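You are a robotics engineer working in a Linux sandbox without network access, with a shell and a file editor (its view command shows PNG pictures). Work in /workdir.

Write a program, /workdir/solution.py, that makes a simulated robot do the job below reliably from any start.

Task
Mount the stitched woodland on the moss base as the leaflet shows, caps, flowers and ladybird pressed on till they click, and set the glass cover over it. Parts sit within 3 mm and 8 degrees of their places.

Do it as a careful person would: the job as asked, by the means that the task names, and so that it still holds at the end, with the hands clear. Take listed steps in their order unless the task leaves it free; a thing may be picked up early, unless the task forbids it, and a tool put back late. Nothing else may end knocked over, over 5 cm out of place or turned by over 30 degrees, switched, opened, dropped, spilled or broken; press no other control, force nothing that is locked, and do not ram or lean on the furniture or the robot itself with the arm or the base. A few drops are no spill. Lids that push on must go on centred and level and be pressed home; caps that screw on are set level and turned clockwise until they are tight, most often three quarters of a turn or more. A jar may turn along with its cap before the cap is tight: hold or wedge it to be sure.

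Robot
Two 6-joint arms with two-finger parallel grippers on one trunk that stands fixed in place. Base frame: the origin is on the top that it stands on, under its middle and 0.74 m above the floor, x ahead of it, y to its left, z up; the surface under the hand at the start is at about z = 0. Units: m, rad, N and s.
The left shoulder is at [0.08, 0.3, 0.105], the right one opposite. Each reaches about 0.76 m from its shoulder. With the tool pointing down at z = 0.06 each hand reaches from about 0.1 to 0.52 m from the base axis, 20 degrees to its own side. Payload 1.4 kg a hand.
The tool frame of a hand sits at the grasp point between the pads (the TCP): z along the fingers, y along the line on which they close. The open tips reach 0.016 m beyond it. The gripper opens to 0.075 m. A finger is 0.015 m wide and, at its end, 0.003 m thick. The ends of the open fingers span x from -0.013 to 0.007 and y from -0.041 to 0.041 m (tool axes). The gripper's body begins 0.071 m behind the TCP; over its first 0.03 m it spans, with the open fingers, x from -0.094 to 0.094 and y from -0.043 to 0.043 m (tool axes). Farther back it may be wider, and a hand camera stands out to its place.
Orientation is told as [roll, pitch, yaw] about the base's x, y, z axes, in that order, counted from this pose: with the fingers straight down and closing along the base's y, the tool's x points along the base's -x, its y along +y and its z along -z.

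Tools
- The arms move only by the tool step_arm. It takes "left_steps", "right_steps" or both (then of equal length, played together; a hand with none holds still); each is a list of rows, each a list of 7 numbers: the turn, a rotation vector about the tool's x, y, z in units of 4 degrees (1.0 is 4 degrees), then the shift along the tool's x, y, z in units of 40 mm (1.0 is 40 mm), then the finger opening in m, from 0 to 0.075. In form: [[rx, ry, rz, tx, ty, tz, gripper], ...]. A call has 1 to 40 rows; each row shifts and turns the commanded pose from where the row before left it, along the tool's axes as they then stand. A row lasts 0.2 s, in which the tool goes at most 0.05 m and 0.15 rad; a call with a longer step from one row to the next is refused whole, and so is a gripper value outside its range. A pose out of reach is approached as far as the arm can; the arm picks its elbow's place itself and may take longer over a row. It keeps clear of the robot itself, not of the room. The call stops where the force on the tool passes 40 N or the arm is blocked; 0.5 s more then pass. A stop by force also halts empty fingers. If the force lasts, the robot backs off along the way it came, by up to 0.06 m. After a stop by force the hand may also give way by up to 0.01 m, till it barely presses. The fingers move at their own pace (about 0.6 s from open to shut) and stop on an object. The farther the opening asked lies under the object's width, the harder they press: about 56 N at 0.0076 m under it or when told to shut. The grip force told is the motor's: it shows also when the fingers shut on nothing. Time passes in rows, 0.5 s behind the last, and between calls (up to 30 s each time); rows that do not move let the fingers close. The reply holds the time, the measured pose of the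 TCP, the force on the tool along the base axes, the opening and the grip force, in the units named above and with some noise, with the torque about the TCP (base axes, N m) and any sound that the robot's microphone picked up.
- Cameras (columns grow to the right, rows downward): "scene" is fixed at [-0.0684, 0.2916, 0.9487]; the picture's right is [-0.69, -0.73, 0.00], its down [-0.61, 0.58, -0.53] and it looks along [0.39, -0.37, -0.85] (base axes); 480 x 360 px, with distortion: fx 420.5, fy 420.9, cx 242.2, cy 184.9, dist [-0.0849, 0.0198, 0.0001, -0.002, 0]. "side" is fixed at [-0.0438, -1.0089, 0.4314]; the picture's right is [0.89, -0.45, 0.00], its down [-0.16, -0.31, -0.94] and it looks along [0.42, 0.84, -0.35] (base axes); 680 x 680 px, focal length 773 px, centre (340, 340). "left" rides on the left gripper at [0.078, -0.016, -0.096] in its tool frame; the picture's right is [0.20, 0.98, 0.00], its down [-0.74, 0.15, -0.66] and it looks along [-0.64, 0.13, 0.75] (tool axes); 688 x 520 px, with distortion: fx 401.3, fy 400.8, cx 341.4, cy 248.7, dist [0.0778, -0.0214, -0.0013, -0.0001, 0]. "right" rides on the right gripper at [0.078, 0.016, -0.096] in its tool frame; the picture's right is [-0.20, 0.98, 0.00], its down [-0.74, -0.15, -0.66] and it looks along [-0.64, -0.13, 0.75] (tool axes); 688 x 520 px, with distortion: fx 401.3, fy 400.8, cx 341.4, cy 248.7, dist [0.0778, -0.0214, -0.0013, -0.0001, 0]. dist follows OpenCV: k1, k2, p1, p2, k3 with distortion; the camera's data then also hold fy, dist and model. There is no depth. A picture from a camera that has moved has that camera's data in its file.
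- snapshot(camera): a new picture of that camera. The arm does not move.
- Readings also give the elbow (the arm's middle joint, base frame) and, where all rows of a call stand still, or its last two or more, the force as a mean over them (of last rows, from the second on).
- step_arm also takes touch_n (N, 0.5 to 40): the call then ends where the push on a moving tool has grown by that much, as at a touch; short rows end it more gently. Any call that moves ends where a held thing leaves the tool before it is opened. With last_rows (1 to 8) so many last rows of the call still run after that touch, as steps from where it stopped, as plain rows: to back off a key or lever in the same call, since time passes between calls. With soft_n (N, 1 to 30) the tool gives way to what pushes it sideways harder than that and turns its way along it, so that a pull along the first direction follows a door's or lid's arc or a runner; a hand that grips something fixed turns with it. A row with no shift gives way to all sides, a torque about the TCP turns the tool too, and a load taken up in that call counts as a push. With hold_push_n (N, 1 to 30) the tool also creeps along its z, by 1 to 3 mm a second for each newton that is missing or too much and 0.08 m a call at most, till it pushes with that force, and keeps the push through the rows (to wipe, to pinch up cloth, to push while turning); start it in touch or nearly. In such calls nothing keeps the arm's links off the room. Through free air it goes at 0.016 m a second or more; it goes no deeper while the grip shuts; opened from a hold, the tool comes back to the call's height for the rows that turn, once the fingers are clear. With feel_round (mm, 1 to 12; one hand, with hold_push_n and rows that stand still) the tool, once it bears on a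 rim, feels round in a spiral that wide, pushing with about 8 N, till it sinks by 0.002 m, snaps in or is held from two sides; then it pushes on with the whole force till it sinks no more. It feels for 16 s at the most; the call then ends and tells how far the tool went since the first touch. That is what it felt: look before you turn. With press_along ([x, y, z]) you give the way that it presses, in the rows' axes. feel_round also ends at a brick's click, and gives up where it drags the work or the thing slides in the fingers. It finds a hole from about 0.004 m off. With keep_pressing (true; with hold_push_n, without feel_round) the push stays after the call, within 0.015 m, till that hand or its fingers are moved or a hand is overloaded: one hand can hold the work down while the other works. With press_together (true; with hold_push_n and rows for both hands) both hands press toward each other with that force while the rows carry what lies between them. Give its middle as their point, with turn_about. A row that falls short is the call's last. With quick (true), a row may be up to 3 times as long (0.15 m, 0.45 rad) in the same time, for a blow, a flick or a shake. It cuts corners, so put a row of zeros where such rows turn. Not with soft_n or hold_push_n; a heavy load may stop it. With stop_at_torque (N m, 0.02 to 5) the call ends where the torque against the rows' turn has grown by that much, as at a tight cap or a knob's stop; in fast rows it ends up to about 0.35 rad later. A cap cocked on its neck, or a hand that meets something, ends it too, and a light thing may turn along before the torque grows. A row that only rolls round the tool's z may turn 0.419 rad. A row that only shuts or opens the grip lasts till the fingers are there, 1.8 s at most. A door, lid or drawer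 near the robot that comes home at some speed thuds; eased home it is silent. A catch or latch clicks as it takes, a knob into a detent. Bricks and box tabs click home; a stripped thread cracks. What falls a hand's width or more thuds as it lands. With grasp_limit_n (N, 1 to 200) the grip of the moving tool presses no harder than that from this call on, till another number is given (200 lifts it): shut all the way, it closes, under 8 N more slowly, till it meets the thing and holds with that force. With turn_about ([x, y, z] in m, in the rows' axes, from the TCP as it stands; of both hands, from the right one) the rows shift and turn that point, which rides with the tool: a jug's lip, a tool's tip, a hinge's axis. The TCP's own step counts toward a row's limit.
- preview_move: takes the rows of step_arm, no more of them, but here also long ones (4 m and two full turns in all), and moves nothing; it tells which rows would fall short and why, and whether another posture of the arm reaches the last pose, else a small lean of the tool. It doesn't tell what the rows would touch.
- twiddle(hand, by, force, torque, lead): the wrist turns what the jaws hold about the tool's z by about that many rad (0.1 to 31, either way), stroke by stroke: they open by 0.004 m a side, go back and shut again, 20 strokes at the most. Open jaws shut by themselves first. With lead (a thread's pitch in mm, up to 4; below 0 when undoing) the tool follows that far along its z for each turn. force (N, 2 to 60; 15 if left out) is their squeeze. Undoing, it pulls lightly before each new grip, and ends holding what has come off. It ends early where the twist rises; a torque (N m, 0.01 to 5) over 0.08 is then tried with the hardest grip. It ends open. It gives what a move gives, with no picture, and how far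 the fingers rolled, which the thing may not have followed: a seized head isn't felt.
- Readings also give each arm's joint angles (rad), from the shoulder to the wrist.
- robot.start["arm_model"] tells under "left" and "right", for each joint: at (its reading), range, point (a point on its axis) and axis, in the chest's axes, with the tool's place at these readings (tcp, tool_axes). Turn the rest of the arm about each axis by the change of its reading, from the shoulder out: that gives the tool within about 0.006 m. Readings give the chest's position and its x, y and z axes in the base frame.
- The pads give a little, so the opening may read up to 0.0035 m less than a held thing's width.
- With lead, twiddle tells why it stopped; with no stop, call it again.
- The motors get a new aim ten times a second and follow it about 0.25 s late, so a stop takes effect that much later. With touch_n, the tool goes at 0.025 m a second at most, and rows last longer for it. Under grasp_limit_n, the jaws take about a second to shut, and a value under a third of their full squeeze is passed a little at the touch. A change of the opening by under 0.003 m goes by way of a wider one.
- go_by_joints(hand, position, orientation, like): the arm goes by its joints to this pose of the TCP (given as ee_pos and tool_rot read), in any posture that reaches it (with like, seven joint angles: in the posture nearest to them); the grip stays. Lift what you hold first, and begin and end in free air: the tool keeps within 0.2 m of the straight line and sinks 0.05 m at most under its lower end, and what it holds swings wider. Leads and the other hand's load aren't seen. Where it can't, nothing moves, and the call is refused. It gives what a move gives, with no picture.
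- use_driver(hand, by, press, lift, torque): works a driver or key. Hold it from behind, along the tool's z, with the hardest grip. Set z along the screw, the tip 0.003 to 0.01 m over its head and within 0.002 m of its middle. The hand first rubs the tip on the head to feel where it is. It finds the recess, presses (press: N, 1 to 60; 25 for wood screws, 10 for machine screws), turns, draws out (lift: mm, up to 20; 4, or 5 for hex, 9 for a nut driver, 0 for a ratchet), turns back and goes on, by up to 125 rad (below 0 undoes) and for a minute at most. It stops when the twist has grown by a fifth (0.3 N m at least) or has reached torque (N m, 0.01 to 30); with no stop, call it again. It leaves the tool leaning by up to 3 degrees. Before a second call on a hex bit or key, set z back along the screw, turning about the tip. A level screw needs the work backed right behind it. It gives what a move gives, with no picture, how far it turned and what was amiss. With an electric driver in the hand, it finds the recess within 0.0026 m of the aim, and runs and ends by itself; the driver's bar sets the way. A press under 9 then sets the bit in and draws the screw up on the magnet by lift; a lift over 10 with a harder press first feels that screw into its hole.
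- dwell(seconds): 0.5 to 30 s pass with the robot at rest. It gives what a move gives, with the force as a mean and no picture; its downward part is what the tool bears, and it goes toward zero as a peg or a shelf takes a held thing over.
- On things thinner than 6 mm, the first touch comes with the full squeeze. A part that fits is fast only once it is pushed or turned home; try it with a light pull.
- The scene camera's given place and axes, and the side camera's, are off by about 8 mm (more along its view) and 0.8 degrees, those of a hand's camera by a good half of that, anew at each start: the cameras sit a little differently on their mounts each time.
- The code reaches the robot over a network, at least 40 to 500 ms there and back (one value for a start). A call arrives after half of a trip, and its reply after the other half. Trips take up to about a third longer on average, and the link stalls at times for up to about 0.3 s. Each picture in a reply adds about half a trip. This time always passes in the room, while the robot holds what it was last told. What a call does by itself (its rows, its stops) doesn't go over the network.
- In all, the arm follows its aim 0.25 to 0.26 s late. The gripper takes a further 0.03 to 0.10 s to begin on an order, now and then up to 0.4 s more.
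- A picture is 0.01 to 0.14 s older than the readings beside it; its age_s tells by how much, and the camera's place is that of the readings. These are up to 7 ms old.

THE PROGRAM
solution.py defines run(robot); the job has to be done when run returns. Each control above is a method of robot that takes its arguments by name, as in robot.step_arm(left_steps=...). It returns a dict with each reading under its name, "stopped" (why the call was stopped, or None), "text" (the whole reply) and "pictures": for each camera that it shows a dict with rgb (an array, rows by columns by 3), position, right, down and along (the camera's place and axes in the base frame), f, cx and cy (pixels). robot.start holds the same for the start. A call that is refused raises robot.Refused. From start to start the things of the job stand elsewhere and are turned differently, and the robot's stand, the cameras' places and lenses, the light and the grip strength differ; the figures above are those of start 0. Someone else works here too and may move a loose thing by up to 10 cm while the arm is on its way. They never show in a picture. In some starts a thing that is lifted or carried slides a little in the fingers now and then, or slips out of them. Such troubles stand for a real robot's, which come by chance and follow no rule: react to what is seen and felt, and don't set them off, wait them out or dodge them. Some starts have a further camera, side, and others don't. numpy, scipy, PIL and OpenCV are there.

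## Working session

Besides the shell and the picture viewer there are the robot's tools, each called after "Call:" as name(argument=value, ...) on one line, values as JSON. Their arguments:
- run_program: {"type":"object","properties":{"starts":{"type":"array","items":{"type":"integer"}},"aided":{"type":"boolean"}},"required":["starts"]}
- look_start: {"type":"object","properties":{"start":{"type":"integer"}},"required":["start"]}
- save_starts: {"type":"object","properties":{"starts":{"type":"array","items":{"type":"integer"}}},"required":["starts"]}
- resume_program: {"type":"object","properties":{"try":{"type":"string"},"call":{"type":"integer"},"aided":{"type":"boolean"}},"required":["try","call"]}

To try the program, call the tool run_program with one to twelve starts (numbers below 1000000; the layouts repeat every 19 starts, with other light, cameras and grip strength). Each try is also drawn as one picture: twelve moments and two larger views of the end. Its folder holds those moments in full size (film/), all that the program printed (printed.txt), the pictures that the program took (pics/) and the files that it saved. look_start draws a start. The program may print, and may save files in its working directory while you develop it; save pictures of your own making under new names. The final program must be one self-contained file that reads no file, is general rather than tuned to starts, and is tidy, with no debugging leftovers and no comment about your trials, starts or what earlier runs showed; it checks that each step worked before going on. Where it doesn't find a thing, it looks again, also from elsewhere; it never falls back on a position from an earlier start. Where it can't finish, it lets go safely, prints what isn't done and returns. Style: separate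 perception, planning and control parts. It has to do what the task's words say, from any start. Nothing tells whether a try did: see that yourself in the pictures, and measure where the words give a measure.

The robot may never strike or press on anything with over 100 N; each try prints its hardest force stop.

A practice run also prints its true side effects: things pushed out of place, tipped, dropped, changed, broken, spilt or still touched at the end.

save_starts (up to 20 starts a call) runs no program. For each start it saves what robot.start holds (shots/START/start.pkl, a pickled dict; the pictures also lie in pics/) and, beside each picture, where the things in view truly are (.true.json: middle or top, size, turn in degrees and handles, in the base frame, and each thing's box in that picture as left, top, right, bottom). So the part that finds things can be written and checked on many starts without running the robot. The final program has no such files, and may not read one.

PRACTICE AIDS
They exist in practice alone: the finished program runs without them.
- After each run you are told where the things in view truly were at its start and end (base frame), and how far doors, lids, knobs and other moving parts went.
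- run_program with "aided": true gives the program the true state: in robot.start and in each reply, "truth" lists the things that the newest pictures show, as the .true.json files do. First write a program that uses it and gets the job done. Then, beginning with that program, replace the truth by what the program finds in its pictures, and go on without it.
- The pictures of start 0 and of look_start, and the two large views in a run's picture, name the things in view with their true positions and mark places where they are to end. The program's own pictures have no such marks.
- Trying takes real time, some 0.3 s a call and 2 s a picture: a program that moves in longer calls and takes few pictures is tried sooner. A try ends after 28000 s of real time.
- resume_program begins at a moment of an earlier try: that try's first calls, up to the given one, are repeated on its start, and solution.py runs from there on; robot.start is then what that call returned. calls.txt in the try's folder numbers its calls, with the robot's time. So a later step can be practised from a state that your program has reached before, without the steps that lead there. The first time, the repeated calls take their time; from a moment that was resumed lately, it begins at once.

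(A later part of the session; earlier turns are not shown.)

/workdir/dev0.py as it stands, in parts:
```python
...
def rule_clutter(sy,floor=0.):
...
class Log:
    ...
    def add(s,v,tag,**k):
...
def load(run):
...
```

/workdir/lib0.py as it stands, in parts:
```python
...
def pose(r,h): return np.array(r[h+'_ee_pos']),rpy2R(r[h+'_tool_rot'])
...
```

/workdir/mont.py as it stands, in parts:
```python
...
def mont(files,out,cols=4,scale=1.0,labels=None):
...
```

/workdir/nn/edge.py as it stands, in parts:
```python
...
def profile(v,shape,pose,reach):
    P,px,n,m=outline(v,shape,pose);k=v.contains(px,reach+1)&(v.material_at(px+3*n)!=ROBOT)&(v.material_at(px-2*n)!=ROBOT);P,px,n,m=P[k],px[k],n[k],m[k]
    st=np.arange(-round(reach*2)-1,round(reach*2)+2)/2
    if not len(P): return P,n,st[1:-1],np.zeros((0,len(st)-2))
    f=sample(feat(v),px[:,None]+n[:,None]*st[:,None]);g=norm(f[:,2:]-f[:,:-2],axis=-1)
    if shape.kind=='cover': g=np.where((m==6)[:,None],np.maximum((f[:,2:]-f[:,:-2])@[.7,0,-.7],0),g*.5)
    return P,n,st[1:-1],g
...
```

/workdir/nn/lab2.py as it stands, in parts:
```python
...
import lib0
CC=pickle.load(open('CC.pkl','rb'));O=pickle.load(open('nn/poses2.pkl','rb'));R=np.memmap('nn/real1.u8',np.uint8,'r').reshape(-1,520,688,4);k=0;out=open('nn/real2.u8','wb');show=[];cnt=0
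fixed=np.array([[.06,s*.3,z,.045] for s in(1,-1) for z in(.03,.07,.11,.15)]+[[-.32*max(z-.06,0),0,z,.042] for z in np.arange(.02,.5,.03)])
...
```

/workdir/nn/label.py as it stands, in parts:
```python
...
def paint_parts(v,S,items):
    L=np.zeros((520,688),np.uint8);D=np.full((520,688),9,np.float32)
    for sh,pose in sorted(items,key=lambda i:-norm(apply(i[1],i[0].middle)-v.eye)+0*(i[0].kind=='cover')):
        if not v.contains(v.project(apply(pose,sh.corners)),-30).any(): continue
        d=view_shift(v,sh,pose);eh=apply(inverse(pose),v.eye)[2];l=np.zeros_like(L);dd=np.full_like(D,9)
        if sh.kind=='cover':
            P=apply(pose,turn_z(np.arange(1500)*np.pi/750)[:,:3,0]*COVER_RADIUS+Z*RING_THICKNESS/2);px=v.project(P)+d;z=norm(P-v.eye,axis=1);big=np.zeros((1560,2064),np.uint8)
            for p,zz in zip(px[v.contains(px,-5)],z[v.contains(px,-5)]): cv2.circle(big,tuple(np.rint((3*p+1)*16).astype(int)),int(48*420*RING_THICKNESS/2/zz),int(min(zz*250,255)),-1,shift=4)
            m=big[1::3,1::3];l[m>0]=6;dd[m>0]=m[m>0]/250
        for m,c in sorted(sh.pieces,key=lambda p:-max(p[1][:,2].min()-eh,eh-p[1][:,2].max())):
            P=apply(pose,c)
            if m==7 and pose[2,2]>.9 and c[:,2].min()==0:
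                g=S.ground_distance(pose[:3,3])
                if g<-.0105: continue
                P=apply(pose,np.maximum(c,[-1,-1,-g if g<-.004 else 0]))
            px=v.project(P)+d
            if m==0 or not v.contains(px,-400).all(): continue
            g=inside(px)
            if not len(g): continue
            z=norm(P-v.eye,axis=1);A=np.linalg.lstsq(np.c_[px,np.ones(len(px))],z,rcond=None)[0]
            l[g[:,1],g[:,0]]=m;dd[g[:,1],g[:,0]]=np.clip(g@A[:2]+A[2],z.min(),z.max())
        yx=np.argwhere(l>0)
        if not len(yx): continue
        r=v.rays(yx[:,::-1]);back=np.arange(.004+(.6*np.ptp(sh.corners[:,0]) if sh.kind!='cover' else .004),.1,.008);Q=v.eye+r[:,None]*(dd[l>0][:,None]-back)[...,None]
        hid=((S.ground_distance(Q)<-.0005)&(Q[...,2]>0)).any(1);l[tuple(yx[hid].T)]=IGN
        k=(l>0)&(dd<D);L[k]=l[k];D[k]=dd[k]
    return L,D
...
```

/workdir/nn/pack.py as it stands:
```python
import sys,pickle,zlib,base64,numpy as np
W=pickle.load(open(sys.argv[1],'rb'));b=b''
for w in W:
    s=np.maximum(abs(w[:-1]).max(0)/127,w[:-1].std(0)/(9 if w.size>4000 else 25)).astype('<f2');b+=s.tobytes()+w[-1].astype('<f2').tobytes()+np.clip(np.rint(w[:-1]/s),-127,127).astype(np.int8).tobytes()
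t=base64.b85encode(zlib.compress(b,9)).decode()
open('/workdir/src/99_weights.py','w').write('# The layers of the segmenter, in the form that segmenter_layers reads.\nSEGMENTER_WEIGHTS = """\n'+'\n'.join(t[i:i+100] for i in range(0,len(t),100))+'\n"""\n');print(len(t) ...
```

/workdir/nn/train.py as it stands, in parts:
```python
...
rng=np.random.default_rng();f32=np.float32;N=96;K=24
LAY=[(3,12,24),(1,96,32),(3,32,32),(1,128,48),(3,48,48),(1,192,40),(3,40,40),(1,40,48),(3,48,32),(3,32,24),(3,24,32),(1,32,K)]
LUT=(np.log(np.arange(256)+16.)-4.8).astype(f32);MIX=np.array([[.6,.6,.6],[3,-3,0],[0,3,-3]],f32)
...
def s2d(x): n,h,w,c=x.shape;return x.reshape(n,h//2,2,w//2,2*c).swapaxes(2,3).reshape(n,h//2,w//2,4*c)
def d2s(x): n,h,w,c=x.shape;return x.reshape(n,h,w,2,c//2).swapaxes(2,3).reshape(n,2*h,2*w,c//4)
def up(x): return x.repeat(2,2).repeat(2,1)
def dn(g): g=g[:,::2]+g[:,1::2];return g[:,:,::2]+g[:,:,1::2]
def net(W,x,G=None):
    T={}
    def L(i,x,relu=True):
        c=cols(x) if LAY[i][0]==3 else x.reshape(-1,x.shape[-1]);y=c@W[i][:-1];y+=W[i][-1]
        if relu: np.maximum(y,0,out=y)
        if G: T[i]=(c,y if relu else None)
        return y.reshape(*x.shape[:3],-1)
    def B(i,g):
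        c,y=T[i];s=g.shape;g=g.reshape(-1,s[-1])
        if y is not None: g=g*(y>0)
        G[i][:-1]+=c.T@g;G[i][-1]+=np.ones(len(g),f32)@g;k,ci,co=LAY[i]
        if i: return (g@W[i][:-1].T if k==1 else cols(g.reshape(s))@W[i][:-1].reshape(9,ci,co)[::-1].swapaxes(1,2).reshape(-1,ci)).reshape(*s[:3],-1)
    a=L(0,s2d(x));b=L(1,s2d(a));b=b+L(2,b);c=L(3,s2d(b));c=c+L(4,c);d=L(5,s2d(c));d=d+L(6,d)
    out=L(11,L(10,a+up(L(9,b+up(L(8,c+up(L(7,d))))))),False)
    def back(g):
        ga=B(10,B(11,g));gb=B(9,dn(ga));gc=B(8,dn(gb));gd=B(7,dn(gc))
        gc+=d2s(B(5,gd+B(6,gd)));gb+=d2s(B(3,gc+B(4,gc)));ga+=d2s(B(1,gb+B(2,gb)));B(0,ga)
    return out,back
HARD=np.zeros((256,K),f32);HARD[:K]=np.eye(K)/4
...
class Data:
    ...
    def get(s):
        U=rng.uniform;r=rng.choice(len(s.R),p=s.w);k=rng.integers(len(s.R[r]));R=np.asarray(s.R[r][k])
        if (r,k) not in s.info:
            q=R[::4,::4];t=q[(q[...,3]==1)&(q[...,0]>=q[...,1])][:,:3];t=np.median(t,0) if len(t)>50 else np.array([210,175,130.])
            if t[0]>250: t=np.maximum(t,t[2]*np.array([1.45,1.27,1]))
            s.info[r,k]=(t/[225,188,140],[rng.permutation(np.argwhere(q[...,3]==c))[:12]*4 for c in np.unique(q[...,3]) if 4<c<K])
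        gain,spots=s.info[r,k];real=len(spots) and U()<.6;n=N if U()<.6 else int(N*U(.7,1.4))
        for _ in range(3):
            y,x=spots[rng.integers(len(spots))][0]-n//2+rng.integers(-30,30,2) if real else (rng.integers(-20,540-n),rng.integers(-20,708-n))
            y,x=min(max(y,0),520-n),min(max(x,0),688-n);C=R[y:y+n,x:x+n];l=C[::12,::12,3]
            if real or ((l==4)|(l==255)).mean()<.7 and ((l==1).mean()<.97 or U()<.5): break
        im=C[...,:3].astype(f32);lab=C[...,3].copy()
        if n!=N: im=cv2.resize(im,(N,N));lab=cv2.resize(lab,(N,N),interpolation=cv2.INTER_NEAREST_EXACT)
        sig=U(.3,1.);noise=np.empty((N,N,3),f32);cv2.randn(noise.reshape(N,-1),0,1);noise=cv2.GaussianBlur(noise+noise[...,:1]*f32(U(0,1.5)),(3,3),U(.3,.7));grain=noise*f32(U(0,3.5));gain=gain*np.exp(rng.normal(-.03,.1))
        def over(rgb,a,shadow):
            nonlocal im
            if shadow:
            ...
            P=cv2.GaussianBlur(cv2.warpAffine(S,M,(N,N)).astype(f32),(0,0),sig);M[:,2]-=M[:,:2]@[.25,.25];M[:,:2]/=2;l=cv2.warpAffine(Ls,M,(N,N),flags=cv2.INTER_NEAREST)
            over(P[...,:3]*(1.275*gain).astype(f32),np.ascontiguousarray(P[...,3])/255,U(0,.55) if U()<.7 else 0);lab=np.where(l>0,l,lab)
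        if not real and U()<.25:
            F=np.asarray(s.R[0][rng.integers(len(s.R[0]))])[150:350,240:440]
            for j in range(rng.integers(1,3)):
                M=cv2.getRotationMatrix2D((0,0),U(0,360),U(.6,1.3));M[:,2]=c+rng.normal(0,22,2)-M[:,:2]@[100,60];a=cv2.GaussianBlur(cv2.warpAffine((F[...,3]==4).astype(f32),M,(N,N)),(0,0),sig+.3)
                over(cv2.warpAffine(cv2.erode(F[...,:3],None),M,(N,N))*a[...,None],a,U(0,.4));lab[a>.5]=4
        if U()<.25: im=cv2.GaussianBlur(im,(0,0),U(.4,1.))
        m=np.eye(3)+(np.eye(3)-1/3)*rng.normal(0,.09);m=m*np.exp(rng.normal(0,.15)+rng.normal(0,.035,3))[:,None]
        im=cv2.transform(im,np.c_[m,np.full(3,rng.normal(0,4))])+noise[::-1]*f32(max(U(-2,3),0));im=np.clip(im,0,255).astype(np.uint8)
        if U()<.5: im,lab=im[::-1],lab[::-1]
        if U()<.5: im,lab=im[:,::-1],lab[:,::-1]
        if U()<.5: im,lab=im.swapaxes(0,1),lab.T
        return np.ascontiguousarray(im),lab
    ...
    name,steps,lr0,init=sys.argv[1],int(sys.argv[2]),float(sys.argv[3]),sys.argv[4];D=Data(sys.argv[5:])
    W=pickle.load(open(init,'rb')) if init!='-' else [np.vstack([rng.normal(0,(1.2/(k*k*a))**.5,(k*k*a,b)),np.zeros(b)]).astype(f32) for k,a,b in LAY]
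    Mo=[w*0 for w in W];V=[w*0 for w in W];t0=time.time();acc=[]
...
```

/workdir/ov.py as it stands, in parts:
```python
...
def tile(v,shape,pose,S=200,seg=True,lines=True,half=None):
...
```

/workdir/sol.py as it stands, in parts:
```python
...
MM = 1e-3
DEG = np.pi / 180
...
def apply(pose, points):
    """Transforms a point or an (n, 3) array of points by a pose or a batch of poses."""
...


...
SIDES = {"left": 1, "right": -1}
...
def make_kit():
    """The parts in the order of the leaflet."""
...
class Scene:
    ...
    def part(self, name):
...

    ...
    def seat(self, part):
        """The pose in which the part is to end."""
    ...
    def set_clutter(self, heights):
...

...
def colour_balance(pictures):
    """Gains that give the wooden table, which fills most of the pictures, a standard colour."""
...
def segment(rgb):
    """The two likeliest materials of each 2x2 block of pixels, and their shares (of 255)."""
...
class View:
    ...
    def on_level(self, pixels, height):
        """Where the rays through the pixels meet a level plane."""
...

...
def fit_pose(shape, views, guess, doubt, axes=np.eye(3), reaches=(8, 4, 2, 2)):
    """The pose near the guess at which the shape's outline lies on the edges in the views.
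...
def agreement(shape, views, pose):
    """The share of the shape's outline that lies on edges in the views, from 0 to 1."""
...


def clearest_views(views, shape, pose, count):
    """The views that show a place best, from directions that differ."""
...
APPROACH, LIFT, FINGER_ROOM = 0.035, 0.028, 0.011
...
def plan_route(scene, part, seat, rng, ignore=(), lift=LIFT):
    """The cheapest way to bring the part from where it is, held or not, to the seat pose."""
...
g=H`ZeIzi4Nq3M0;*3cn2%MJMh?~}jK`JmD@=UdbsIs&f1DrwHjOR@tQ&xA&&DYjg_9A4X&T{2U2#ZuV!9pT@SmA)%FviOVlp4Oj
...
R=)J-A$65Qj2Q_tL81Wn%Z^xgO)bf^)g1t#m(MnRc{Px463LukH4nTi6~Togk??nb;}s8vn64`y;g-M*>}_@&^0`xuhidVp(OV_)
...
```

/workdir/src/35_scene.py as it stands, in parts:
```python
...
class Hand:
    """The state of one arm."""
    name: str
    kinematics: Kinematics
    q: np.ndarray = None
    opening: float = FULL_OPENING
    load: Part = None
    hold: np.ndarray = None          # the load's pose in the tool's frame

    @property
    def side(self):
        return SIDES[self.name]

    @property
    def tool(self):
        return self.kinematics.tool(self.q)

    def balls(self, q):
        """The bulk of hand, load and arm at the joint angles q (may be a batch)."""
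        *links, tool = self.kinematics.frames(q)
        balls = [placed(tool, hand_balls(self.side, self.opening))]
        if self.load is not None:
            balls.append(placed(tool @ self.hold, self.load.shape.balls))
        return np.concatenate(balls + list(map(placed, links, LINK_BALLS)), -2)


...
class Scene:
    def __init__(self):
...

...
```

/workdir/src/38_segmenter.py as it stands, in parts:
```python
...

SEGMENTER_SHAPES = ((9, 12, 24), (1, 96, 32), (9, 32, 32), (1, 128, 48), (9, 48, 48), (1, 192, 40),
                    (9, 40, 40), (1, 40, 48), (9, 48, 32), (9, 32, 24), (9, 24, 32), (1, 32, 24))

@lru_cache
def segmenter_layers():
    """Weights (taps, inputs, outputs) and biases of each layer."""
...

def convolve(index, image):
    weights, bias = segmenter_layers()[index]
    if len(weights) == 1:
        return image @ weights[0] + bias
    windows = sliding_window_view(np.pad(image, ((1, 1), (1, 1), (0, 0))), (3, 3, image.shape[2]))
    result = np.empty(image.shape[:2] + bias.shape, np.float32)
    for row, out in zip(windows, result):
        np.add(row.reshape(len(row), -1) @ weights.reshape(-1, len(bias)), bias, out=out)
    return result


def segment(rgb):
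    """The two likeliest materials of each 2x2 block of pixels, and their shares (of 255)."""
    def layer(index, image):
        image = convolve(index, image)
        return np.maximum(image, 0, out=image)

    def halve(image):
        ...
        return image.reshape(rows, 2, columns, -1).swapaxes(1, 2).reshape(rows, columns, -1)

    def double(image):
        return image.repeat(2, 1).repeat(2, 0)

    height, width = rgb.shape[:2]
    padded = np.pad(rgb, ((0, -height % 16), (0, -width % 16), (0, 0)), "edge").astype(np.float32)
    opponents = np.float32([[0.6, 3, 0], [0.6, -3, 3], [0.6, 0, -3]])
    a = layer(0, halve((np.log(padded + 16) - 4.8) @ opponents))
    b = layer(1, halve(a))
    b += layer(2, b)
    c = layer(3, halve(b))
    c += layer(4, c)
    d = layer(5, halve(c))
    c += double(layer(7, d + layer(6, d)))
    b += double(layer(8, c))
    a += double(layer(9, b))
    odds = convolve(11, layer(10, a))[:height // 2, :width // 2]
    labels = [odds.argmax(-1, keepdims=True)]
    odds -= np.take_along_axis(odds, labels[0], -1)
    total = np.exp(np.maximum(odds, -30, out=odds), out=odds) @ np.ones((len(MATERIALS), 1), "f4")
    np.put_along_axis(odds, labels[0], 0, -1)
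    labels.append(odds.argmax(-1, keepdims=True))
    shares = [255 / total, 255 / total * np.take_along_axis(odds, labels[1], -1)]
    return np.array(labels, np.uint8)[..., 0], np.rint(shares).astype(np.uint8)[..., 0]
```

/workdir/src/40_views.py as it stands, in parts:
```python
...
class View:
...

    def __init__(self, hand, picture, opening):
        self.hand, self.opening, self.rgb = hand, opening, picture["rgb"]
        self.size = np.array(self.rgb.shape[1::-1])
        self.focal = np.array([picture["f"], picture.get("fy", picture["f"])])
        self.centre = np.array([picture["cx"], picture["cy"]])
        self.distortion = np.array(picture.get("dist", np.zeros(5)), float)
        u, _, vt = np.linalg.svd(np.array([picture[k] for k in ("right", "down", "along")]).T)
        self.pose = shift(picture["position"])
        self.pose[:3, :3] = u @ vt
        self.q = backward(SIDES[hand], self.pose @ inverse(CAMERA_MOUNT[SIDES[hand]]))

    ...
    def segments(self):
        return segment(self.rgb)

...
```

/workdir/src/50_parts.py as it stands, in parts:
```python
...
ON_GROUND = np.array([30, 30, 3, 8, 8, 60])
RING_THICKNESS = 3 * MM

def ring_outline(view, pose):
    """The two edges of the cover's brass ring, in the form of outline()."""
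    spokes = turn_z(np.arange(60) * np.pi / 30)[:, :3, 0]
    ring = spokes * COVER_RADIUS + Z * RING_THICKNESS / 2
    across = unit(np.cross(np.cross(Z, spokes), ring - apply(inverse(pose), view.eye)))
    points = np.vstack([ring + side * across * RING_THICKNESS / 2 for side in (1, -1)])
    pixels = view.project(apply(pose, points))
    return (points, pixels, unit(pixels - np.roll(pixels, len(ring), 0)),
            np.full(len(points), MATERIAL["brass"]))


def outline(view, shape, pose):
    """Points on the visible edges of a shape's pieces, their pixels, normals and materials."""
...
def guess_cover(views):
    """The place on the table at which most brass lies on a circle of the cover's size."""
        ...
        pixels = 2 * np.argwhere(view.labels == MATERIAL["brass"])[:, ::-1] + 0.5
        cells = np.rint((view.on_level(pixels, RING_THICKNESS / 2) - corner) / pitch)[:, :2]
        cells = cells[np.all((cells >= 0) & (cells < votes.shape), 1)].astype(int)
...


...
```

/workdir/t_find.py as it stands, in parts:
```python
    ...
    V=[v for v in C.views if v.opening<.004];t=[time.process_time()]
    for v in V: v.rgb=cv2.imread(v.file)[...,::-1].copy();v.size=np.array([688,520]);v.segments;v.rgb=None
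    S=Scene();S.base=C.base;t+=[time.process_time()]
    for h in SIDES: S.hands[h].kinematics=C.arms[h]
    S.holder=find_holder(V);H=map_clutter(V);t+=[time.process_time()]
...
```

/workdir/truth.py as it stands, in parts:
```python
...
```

View /workdir/v/a.png

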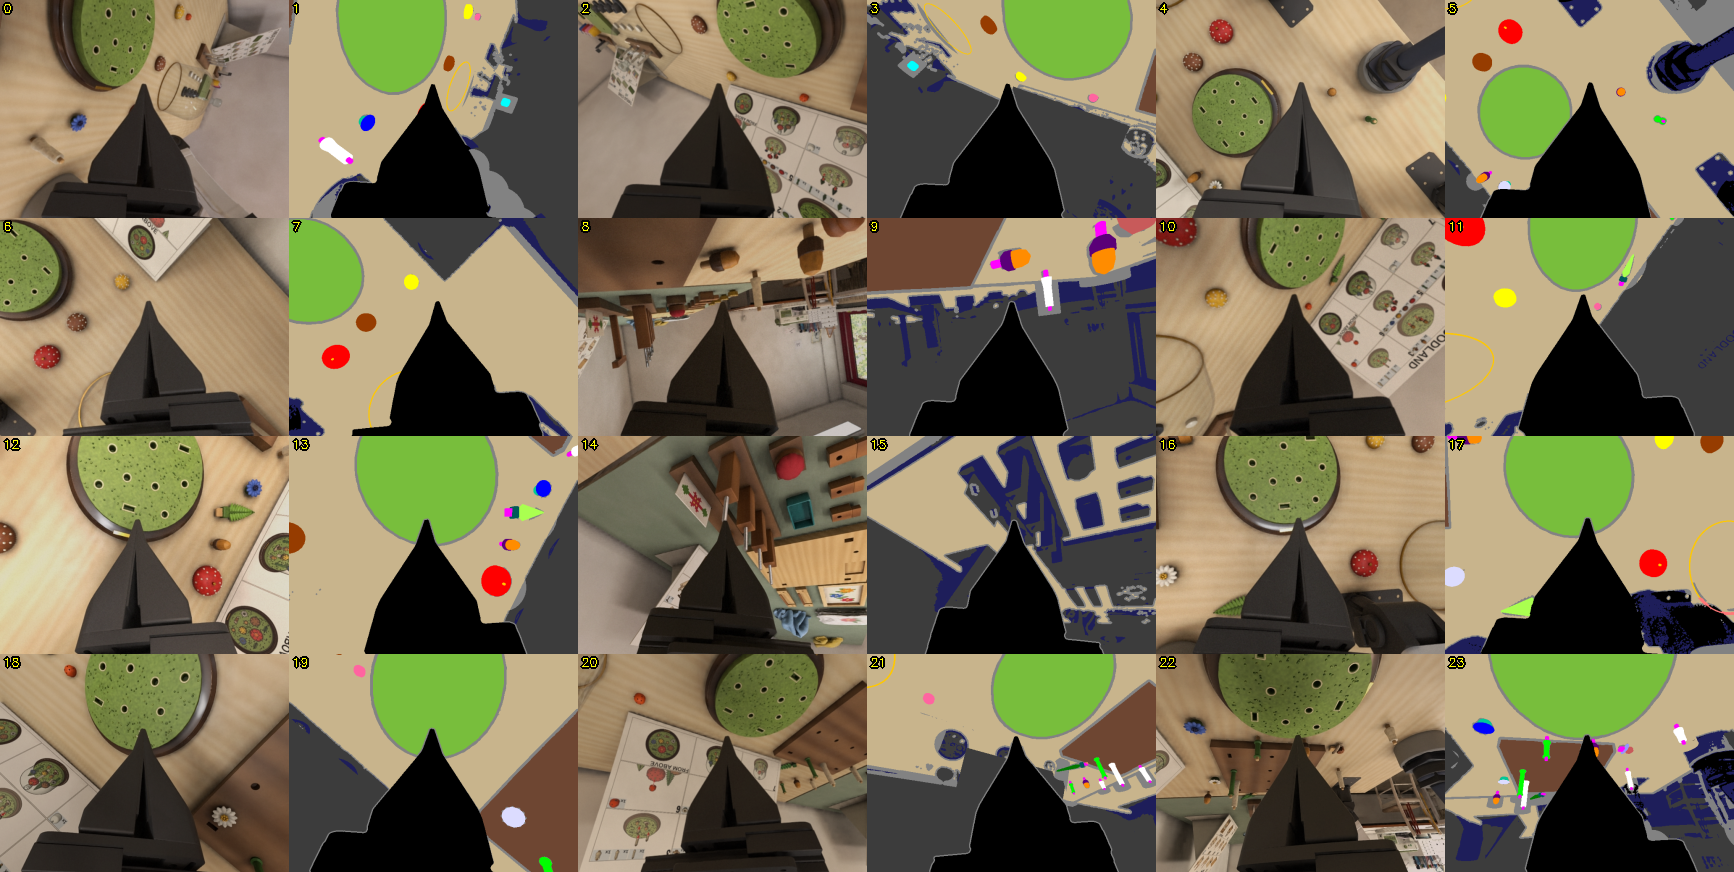

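```bash
cd /workdir; pkill -f nn/train.py; sed -i 's/real=len(spots) and U()<.6/real=len(spots) and U()<.68/; s/np.exp(rng.normal(0,.15)+rng.normal(0,.035,3))/np.exp(rng.normal(0,.11)+rng.normal(0,.018,3))/; s/(np.eye(3)-1\/3)\*rng.normal(0,.09)/(np.eye(3)-1\/3)*rng.normal(0,.05)/; s/np.array(\[210,175,130.\])/np.array([180,153,117.])/' nn/train.py; nohup python3 nn/train.py nn/w2.pkl 7000 .003 nn/w1.pkl nn/real2.u8:1 > tmp/train2.log 2>&1 &
cd /workdir; python3 - <<'E'
s=open('src/40_views.py').read()
s=s.replace("""    def __init__(self, hand, picture, opening):
        self.hand, self.opening, self.rgb = hand, opening, picture["rgb"]
""","""    def __init__(self, hand, picture, opening, balance=None):
        self.hand, self.opening, self.rgb, self.balance = hand, opening, picture["rgb"], balance
""").replace("return segment(self.rgb)","return segment(np.minimum(self.rgb * self.balance, 255))")
open('src/40_views.py','w').write(s)
s=open('src/35_scene.py').read()
s=s.replace("""    hold: np.ndarray = None          # the load's pose in the tool's frame
""","""    hold: np.ndarray = None          # the load's pose in the tool's frame
    balance: np.ndarray = None       # the colour gains of its camera
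""")
open('src/35_scene.py','w').write(s)
E
cat solution.py; cat fake.py; cat build.py
```

```text
import sys;sys.path.insert(0,'/workdir')
from dev0 import *
def run(robot):
    robot=Log(robot);n=startno();CC=pickle.load(open('/workdir/CC.pkl','rb'));C=CC['runs/006_start%d'%n]
    rng=np.random.default_rng(n);S=Scene();S.base=C.base
    for h in SIDES: S.hands[h].kinematics=C.arms[h]
    A={h:Arm(robot,S,h,rng) for h in SIDES}
    b=C.truth;W=C.base@inverse(shift([*b['centre'][:2],.034])@turn_z((b['yaw']-.4)*DEG))
    os.chdir('/workdir');import truth;T=truth.things(n)
    if n==0: lb=load('runs/011_start0')[31]['v'].on_level([[492,73]],.007)[0]
    os.chdir(HERE)
    sy=[t for t in T if t['name']=='tall toadstool stalk'][0]['centre'][1]
    S.set_clutter(rule_clutter(sy,.02));S.holder=shift([.325,sy-.005,0]);S.holder_size=np.array([.23,.29])
    for t in T:
        if t['name']=='moss base': continue
        c=apply(W,np.array(t['centre']));z0,z1=t['foot_top_z'];r=max(t['size'][:2])/2
        B=np.array([[0,0,z,r] for z in np.linspace(z0,max(z0,z1-r*.6),5)])
        if r>.05: B=np.array([[0,0,z,.1] for z in (0,.03,.075)]+[[0,0,.17,.025]]+[[.05*np.cos(a),.05*np.sin(a),.11,.045] for a in np.arange(8)*np.pi/4])
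        p=Part(t['name'],Shape(B),shift([c[0],c[1],0]));p.c=c;p.t=t;S.parts.append(p)
    rest=lambda s:np.array([.7*s,-.3,1.35,1.3,0,0])
    for a in A.values():
        a.send(a.ramp(a.aim,a.aim-[0,.45,.1,0,0,0],.03));a.set_grip(0);a.travel(rest(a.side))
    if n==1:
        a=A['left'];R=[]
        while len(R)<300:
            q=rng.uniform([-2.5,-1,1.6,-.3,-1.45,-2],[2.5,1,3.0,1.5,1.45,2])
            if joint_room(q)<.03 or not(-.02<self_gap(1,q)<.07 or len(R)%4==0): continue
            Q=np.linspace(a.aim,q,41);tools=forward(1,Q)
            rows=[[*map(float, turn_vector(step) / (4 * DEG)), *map(float, step[:3, 3] / 0.04),0.] for step in inverse(tools[:-1]) @ tools[1:]]
            try: r=robot.preview_move(left_steps=rows)
            except Exception as e: r={'text':str(e)}
            R.append((Q,r['text']))
        pickle.dump(R,open('prev.pkl','wb'));return
    cover=[p for p in S.parts if p.name=='glass cover'][0]
    def upd():
        robot.snapshot(camera='scene')
        for t in robot.truth:
            if t['name']=='glass cover': cover.c=apply(W,np.array(t['centre']));cover.pose=shift(cover.c*[1,1,0])
    def looks(name,c,els,dist):
        a=A['left' if c[1]>0 else 'right'];done=[]
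        for e in els:
            upd();sp=Space(S,a.hand)
            def lik(v): return -2*abs(unit(v)[:,2]-e)-8*norm(v,axis=1)-sum(.8*np.maximum(unit(v)@d,0)**3 for d in done)
            for q in itertools.islice(plan_looks(sp,c[None],lik,rng,dist,12000),3):
                try: a.travel(q)
                except Trouble as e: print(name,e);continue
                v=a.look(.5);done.append(unit(v.eye-c));rgb=v.rgb;robot.add(v,name,c=c,err=a.hand.q-q,rgb=rgb);break
        a.travel(rest(a.side))
    upd()
    if n==0: looks('ladybird',lb,(0,0,0,0,.6,1,1),(.09,.22))
    else:
        looks('flower',[p for p in S.parts if p.name=='flower head' and p.t['tilt']>90][0].c,(0,.6,1),(.09,.22))
        looks('base',S.base[:3,3]+Z*.01,(0,0,0),(.2,.35))
    looks('knob',cover.c+Z*.11,(0,0,.7),(.12,.3))
HERE=os.getcwd()
"""kinematic stand-in for the robot, to catch crashes early"""
from sol import *
class Fake:
    class Refused(Exception): pass
    def __init__(s):
        s.T={h:forward(k,np.array([0,.433,1.33,1.386,0,0])) for h,k in SIDES.items()};s.g={h:.075 for h in SIDES};s.start=s.rep();s.rows=0
    def rep(s):
        from scipy.spatial.transform import Rotation as Rot
        r={'stopped':None,'text':''}
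        for h in SIDES: r[h+'_ee_pos']=s.T[h][:3,3].copy();r[h+'_tool_rot']=Rot.from_matrix((s.T[h]@TOOL_DOWN)[:3,:3]).as_euler('xyz');r[h+'_width']=s.g[h]
        return r
    def step_arm(s,**k):
        for h in SIDES:
            for r in k.get(h+'_steps',[]):
                r=np.array(r);assert norm(r[:3])*4*DEG<=.15 and norm(r[3:6])*.04<=.05,r
                s.T[h]=s.T[h]@shift(r[3:6]*.04)@turn(r[:3]*4*DEG);s.g[h]=r[6];s.rows+=1
        return s.rep()
    def go_by_joints(s,**k): return s.rep()
    def dwell(s,**k): return s.rep()
    def snapshot(s,camera):
        T=s.T[camera]@CAMERA_MOUNT[SIDES[camera]]
        return {'pictures':{camera:dict(rgb=np.zeros((520,688,3),np.uint8),position=T[:3,3],right=T[:3,0],down=T[:3,1],along=T[:3,2],f=401,cx=341,cy=248)}}
import glob,sys
s=''.join(open(f).read() for f in sorted(glob.glob('/workdir/src/*.py')))
open('/workdir/sol.py','w').write(s)
if 'final' in sys.argv: open('/workdir/solution.py','w').write(s.rstrip()+'\n')
```

```bash
cd /workdir; cat tmp/train2.log; cat > t_route.py <<'E'
from dev0 import *
def getscene(n):
    d=pickle.load(open('/workdir/tmp/scene%d.pkl'%n,'rb'));S=Scene();S.base=d['base'];S.holder=d['holder'];S.set_clutter(d['H'])
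    for h in SIDES: S.hands[h].kinematics=d['arms'][h];S.hands[h].q=np.array([.7*SIDES[h],-.3,1.35,1.3,0,0])
    for p,k in zip(S.parts,KIT): p.pose=d['poses'].get(p.name);p.shape=k.shape
    return S
KIT=make_kit()
def gs(g): return '%d/%d/%d'%(g.width/MM,apply(g.pose,Z*.011)[2]/MM+.5,np.round(np.arctan2(g.pose[2,0],-g.pose[2,2])/DEG))
if __name__=='__main__':
  for n in map(int,sys.argv[1:]):
    S=getscene(n);rng=np.random.default_rng(0);t=time.process_time();print(n,end=': ')
    for p in S.parts:
        if p.pose is not None:
            r=plan_route(S,p,S.seat(p),rng,lift=.14 if p.name=='cover' else LIFT)
            if r.action!='mount' or r.cost>4 or p.name=='cover': print(p.name,r.hand.name[0],r.action[:4],gs(r.grip),'%.1f'%r.cost,end='; ')
        p.pose=S.seat(p)
    print('cpu %.0f'%(time.process_time()-t))
E
python3 - <<'E'
s=open('/workdir/t_find.py').read()
s=s.replace("v.size=np.array([688,520]);v.segments;v.rgb=None","v.size=np.array([688,520])\n    bal={h:colour_balance([v.rgb for v in V if v.hand==h]) for h in SIDES}\n    for v in V: v.balance=bal[v.hand];v.segments;v.rgb=None")
open('/workdir/t_find.py','w').write(s)
E
sleep 420; cat tmp/train2.log; python3 nn/pack.py nn/w2.pkl; python3 build.py; python3 t_find.py 0 7 12 18 17
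```

```text
20 4 0.5118
250 42 0.4021
500 75 0.3479
20 4 0.5118
250 42 0.4021
500 75 0.3479
750 108 0.3454
1000 145 0.3349
1250 189 0.3339
1500 233 0.3263
1750 276 0.3232
2000 322 0.3332
2250 363 0.3141
2500 405 0.324
2750 455 0.3114
3000 502 0.3135
87122
17 [7. 2. 9.] holder [-2. -6.] 179.8 | outer acorn 0.76 4mm; snail 0.68 11mm; short stalk MISSING; medium stalk MISSING; tall stalk MISSING; tall fern 0.55 3mm; short fern 0.72 3mm; short stem 0.79 3mm; tall stem 0.77 3mm; white flower 0.74 8mm; ladybird 0.66 999mm; cover 0.69 8mm; med 3.3 0.77
0 [5. 1. 6.] holder [-1.  1.] 179.9 | snail 0.70 6mm; short stalk 0.72 4mm; medium stalk 0.58 3mm; tall stalk 0.75 3mm; tall fern 0.61 4mm; short fern 0.70 3mm; short stem 0.62 2mm; tall stem 0.75 3mm; cover MISSING; med 3.0 0.80
12 [4. 1. 5.] holder [ 2. -2.] 179.5 | inner acorn 0.61 4mm; outer acorn MISSING; snail 0.77 2mm; short stalk MISSING; medium stalk MISSING; tall stalk MISSING; tall fern 0.64 3mm; short fern 0.80 3mm; short stem 0.63 3mm; tall stem 0.78 3mm; white flower 0.80 5mm; brown cap 0.92 10mm; blue flower 0.66 246mm; red cap 0.91 17mm; cover MISSING; med 3.1 0.79
18 [6. 1. 6.] holder [1. 1.] 179.6 | outer acorn 0.70 444mm; snail 0.65 4mm; short stalk MISSING; medium stalk MISSING; tall stalk MISSING; tall fern 0.68 4mm; short fern 0.76 2mm; short stem 0.62 3mm; tall stem 0.75 2mm; yellow cap 0.72 4mm; white flower 0.73 4mm; brown cap 0.70 3mm; cover MISSING; med 3.5 0.73
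7 [5. 1. 7.] holder [-1.  1.] 179.7 | outer acorn 0.77 4mm; snail 0.66 3mm; short stalk 0.58 3mm; medium stalk 0.68 3mm; tall stalk 0.51 4mm; tall fern 0.66 5mm; short fern 0.71 3mm; short stem 0.53 4mm; tall stem 0.75 3mm; cover MISSING; med 3.2 0.76
```

```bash
cd /workdir; cat > t9.py <<'E'
from ov import *
CC=pickle.load(open('CC.pkl','rb'));n=int(sys.argv[1]);O=pickle.load(open('nn/poses2.pkl','rb'))
r=[r for r in CC if r.endswith('start%d'%n)][0];C=CC[r]
V=[v for v in C.views if v.opening<.004]
for v in V: v.rgb=cv2.imread(v.file)[...,::-1].copy();v.size=np.array([688,520])
bal={h:colour_balance([v.rgb for v in V if v.hand==h]) for h in SIDES}
for v in V: v.balance=bal[v.hand]
S=Scene();I=[]
for name in sys.argv[2:]:
    p=S.part(name.replace('_',' '));g=O[r]['poses'][p.name];some=clearest_views(V,p.shape,g,6);pose=fit_pose(p.shape,some,g,ON_GROUND)
    print(name,agreement(p.shape,some,g),agreement(p.shape,some,pose),(pose-g)[:3,3]*1000);I+=[tile(v,p.shape,pose,128) for v in (some*3)[:5]]
mont(I,'v/a.png',10)
E
python3 t9.py 18 short_stalk tall_stalk tall_fern short_stem snail cover
```

```text
short_stalk 0.3527863447464911 0.3511131415093383 [ 0.166 -0.155  0.323]
tall_stalk 0.25918397234299995 0.24170005704018374 [ 6.08   7.534 -1.033]
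tall_fern 0.6420958250419397 0.6826510247961521 [ 0.659  0.655 -1.248]
short_stem 0.6346979209467337 0.634621997142429 [-1.018  0.553 -0.232]
snail 0.5464448015853602 0.6383181296866329 [1.653 0.796 0.345]
cover 0.29412080005212166 0.28314275170897035 [0.226 3.155 0.311]
```

View /workdir/v/a.png

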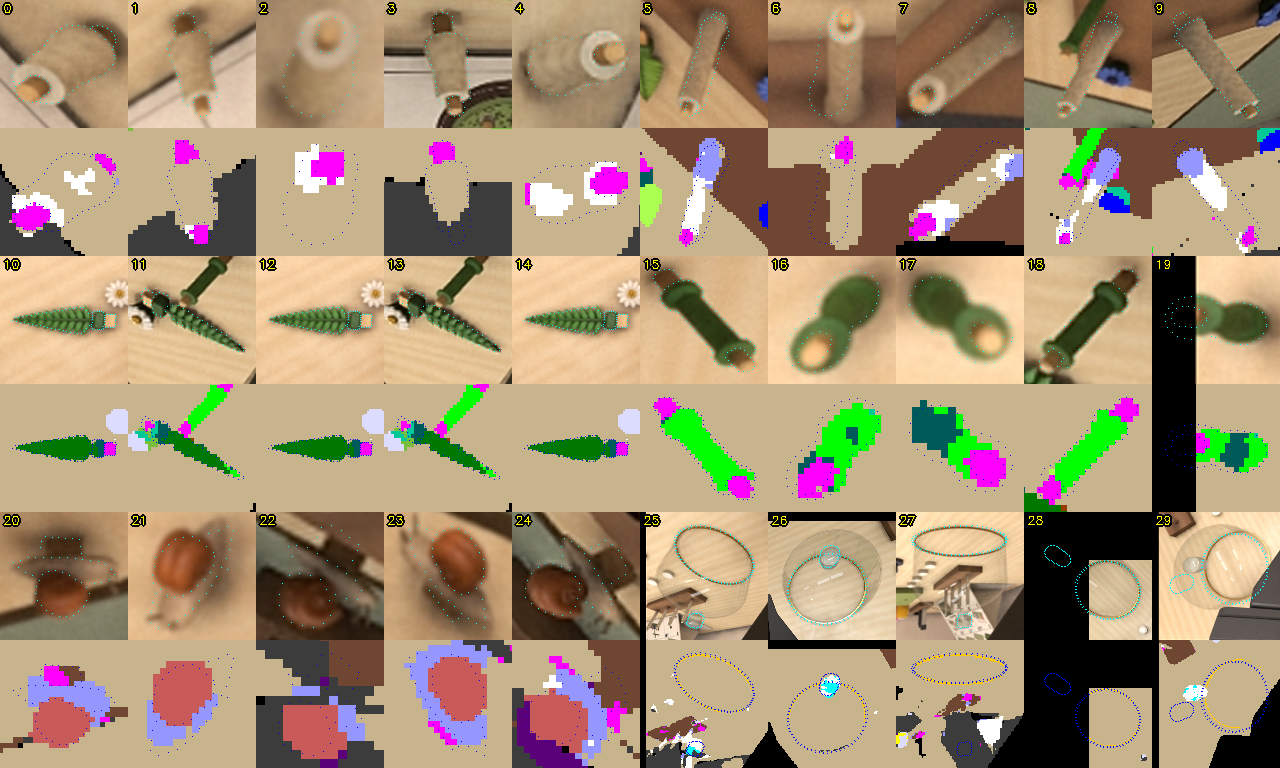

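```bash
cd /workdir; python3 - <<'E'
s=open('src/50_parts.py').read()
s=s.replace("RING_THICKNESS = 3 * MM","RING_HEIGHT, RING_THICKNESS = 1.5 * MM, 5.5 * MM").replace("Z * RING_THICKNESS / 2\n","Z * RING_HEIGHT\n").replace("on_level(pixels, RING_THICKNESS / 2)","on_level(pixels, RING_HEIGHT)")
open('src/50_parts.py','w').write(s)
s=open('nn/label.py').read().replace("+Z*RING_THICKNESS/2)","+Z*RING_HEIGHT)");open('nn/label.py','w').write(s)
s=open('nn/edge.py').read().replace("    P,px,n,m=outline(v,shape,pose);k=","    sol.RING_THICKNESS=.003;P,px,n,m=outline(v,shape,pose);sol.RING_THICKNESS=RING_THICKNESS;k=");open('nn/edge.py','w').write(s)
s=open('src/38_segmenter.py').read()
a=s.index('SEGMENTER_SHAPES');b=s.index('@lru_cache')
s=s[:a]+'''SEGMENTER_SHAPES = ((9, 12, 24), (1, 96, 32), (9, 32, 32), (1, 128, 48), (9, 48, 48), (9, 48, 48),
                    (1, 192, 40), (9, 40, 40), (9, 40, 40), (1, 40, 48), (9, 48, 48), (9, 48, 32),
                    (9, 32, 32), (9, 32, 24), (9, 24, 32), (1, 32, 24))


'''+s[b:]
s=s.replace('''def convolve(index, image):
    weights, bias = segmenter_layers()[index]
''','''def convolve(image, weights, bias):
''').replace('''    def layer(index, image):
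        image = convolve(index, image)
        return np.maximum(image, 0, out=image)
''','''    layers = iter(segmenter_layers())

    def layer(image):
        image = convolve(image, *next(layers))
        return np.maximum(image, 0, out=image)

    def refine(image):
        return np.add(image, layer(image), out=image)
''')
a=s.index('    a = layer(0');b=s.index('    labels = [odds')
s=s[:a]+'''    fine = layer(halve((np.log(padded + 16) - 4.8) @ opponents))
    medium = refine(layer(halve(fine)))
    coarse = refine(refine(layer(halve(medium))))
    coarse += double(layer(refine(refine(layer(halve(coarse))))))
    medium += double(layer(refine(coarse)))
    fine += double(layer(refine(medium)))
    odds = convolve(layer(fine), *next(layers))[:height // 2, :width // 2]
'''+s[b:]
open('src/38_segmenter.py','w').write(s)
s=open('nn/train.py').read()
s=s.replace("(3,24,32),(1,32,K)]","(3,24,32),(3,48,48),(3,40,40),(3,48,48),(3,32,32),(1,32,K)]\nORDER=[0,1,2,3,4,11,5,6,12,7,13,8,14,9,10,15]")
a=s.index('    a=L(0,s2d(x))');b=s.index('    return out,back')
s=s[:a]+'''    R=lambda i,x:x+L(i,x);RB=lambda i,g:g+B(i,g)
    a=L(0,s2d(x));b=R(2,L(1,s2d(a)));c=R(11,R(4,L(3,s2d(b))));d=R(12,R(6,L(5,s2d(c))))
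    out=L(15,L(10,a+up(L(9,R(14,b+up(L(8,R(13,c+up(L(7,d))))))))),False)
    def back(g):
        ga=B(10,B(15,g));gb=RB(14,B(9,dn(ga)));gc=RB(13,B(8,dn(gb)));gd=B(7,dn(gc))
        gc+=d2s(B(5,RB(6,RB(12,gd))));gb+=d2s(B(3,RB(4,RB(11,gc))));ga+=d2s(B(1,RB(2,gb)));B(0,ga)
'''+s[b:]
s=s.replace("if __name__=='__main__':","def grow(W): return W if len(W)==len(LAY) else W[:11]+[rng.normal(0,.002,(k*k*a+1,b)).astype(f32) for k,a,b in LAY[11:15]]+W[11:]\nif __name__=='__main__':").replace("W=pickle.load(open(init,'rb')) if","W=grow(pickle.load(open(init,'rb'))) if")
s=s.replace("for c in np.unique(q[...,3]) if 4<c<K])","for c in np.unique(q[...,3]) if 4<c<K for _ in range({8:5,16:2,6:2,5:2,9:2}.get(c,1))])").replace("y,x=spots[rng.integers(len(spots))][0]-n//2","y,x=rng.choice(spots[rng.integers(len(spots))])-n//2")
open('nn/train.py','w').write(s)
E
cat nn/pack.py; python3 build.py; tail -1 tmp/train2.log
```

```text
import sys,pickle,zlib,base64,numpy as np
W=pickle.load(open(sys.argv[1],'rb'));b=b''
for w in W:
    s=np.maximum(abs(w[:-1]).max(0)/127,w[:-1].std(0)/(9 if w.size>4000 else 25)).astype('<f2');b+=s.tobytes()+w[-1].astype('<f2').tobytes()+np.clip(np.rint(w[:-1]/s),-127,127).astype(np.int8).tobytes()
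t=base64.b85encode(zlib.compress(b,9)).decode()
open('/workdir/src/99_weights.py','w').write('# The layers of the segmenter, in the form that segmenter_layers reads.\nSEGMENTER_WEIGHTS = """\n'+'\n'.join(t[i:i+100] for i in range(0,len(t),100))+'\n"""\n');print(len(t))
3500 596 0.2935
```

```bash
cd /workdir; sed -i 's/^for w in W:/for w in [W[i] for i in [0,1,2,3,4,11,5,6,12,7,13,8,14,9,10,15]]:/' nn/pack.py; sed -i "s#open('nn/real2.u8','wb')#open('nn/real2b.u8','wb')#" nn/lab2.py; python3 nn/lab2.py >/dev/null; pkill -f nn/train.py; mv nn/real2b.u8 nn/real2.u8; nohup python3 nn/train.py nn/w3.pkl 12000 .0025 nn/w2.pkl nn/real2.u8:1 > tmp/train3.log 2>&1 &
cd /workdir; cat > t12.py <<'E'
from dev0 import *
CC=pickle.load(open('CC.pkl','rb'));O=pickle.load(open('nn/poses2.pkl','rb'));I=[]
from mont import mont
for n in (0,7,12,18):
    H=pickle.load(open('tmp/scene%d.pkl'%n,'rb'))['H'];I.append(cv2.applyColorMap((np.sqrt(H/.3)*255).astype(np.uint8),cv2.COLORMAP_JET)[::-1,::-1].repeat(2,0).repeat(2,1))
mont(I,'v/a.png',2)
for r,C in CC.items():
    n=int(r.split('start')[1]);o=O[r];f='tmp/scene%d.pkl'%n
    pickle.dump(dict(base=C.base,holder=o['holder'],H=pickle.load(open(f,'rb'))['H'] if n in(0,7,12,18) else rule_clutter(o['sy']),arms=C.arms,poses=o['poses']),open(f,'wb'))
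E
python3 t12.py; python3 t_route.py 0 7 12
```

```text
0: outer acorn l moun 19/22/-160 inf; snail l moun 19/28/-30 5.2; tall fern l moun 4/45/-135 inf; short fern l moun 4/45/-135 inf; yellow cap l moun 34/7/-160 inf; brown cap l moun 42/7/-160 inf; red cap r moun 52/8/10 5.5; ladybird r moun 18/7/10 5.0; cover r moun 27/161/-50 2.0; cpu 6
7: outer acorn l moun 19/22/-160 inf; snail l moun 13/27/-160 inf; tall fern l moun 4/45/-135 inf; short fern l moun 4/45/-135 inf; yellow cap l moun 34/7/-160 inf; brown cap r moun 42/8/30 6.6; red cap l moun 52/7/-160 inf; ladybird r moun 18/7/20 5.0; cover r moun 27/161/-50 2.1; cpu 6
12: inner acorn l moun 19/22/-160 inf; snail l moun 13/27/-160 inf; tall fern l moun 4/45/-135 inf; short fern l moun 4/45/-135 inf; yellow cap r set  34/8/30 9.5; red cap l moun 52/7/-160 inf; cover r set  27/161/-50 5.6; cpu 6
```

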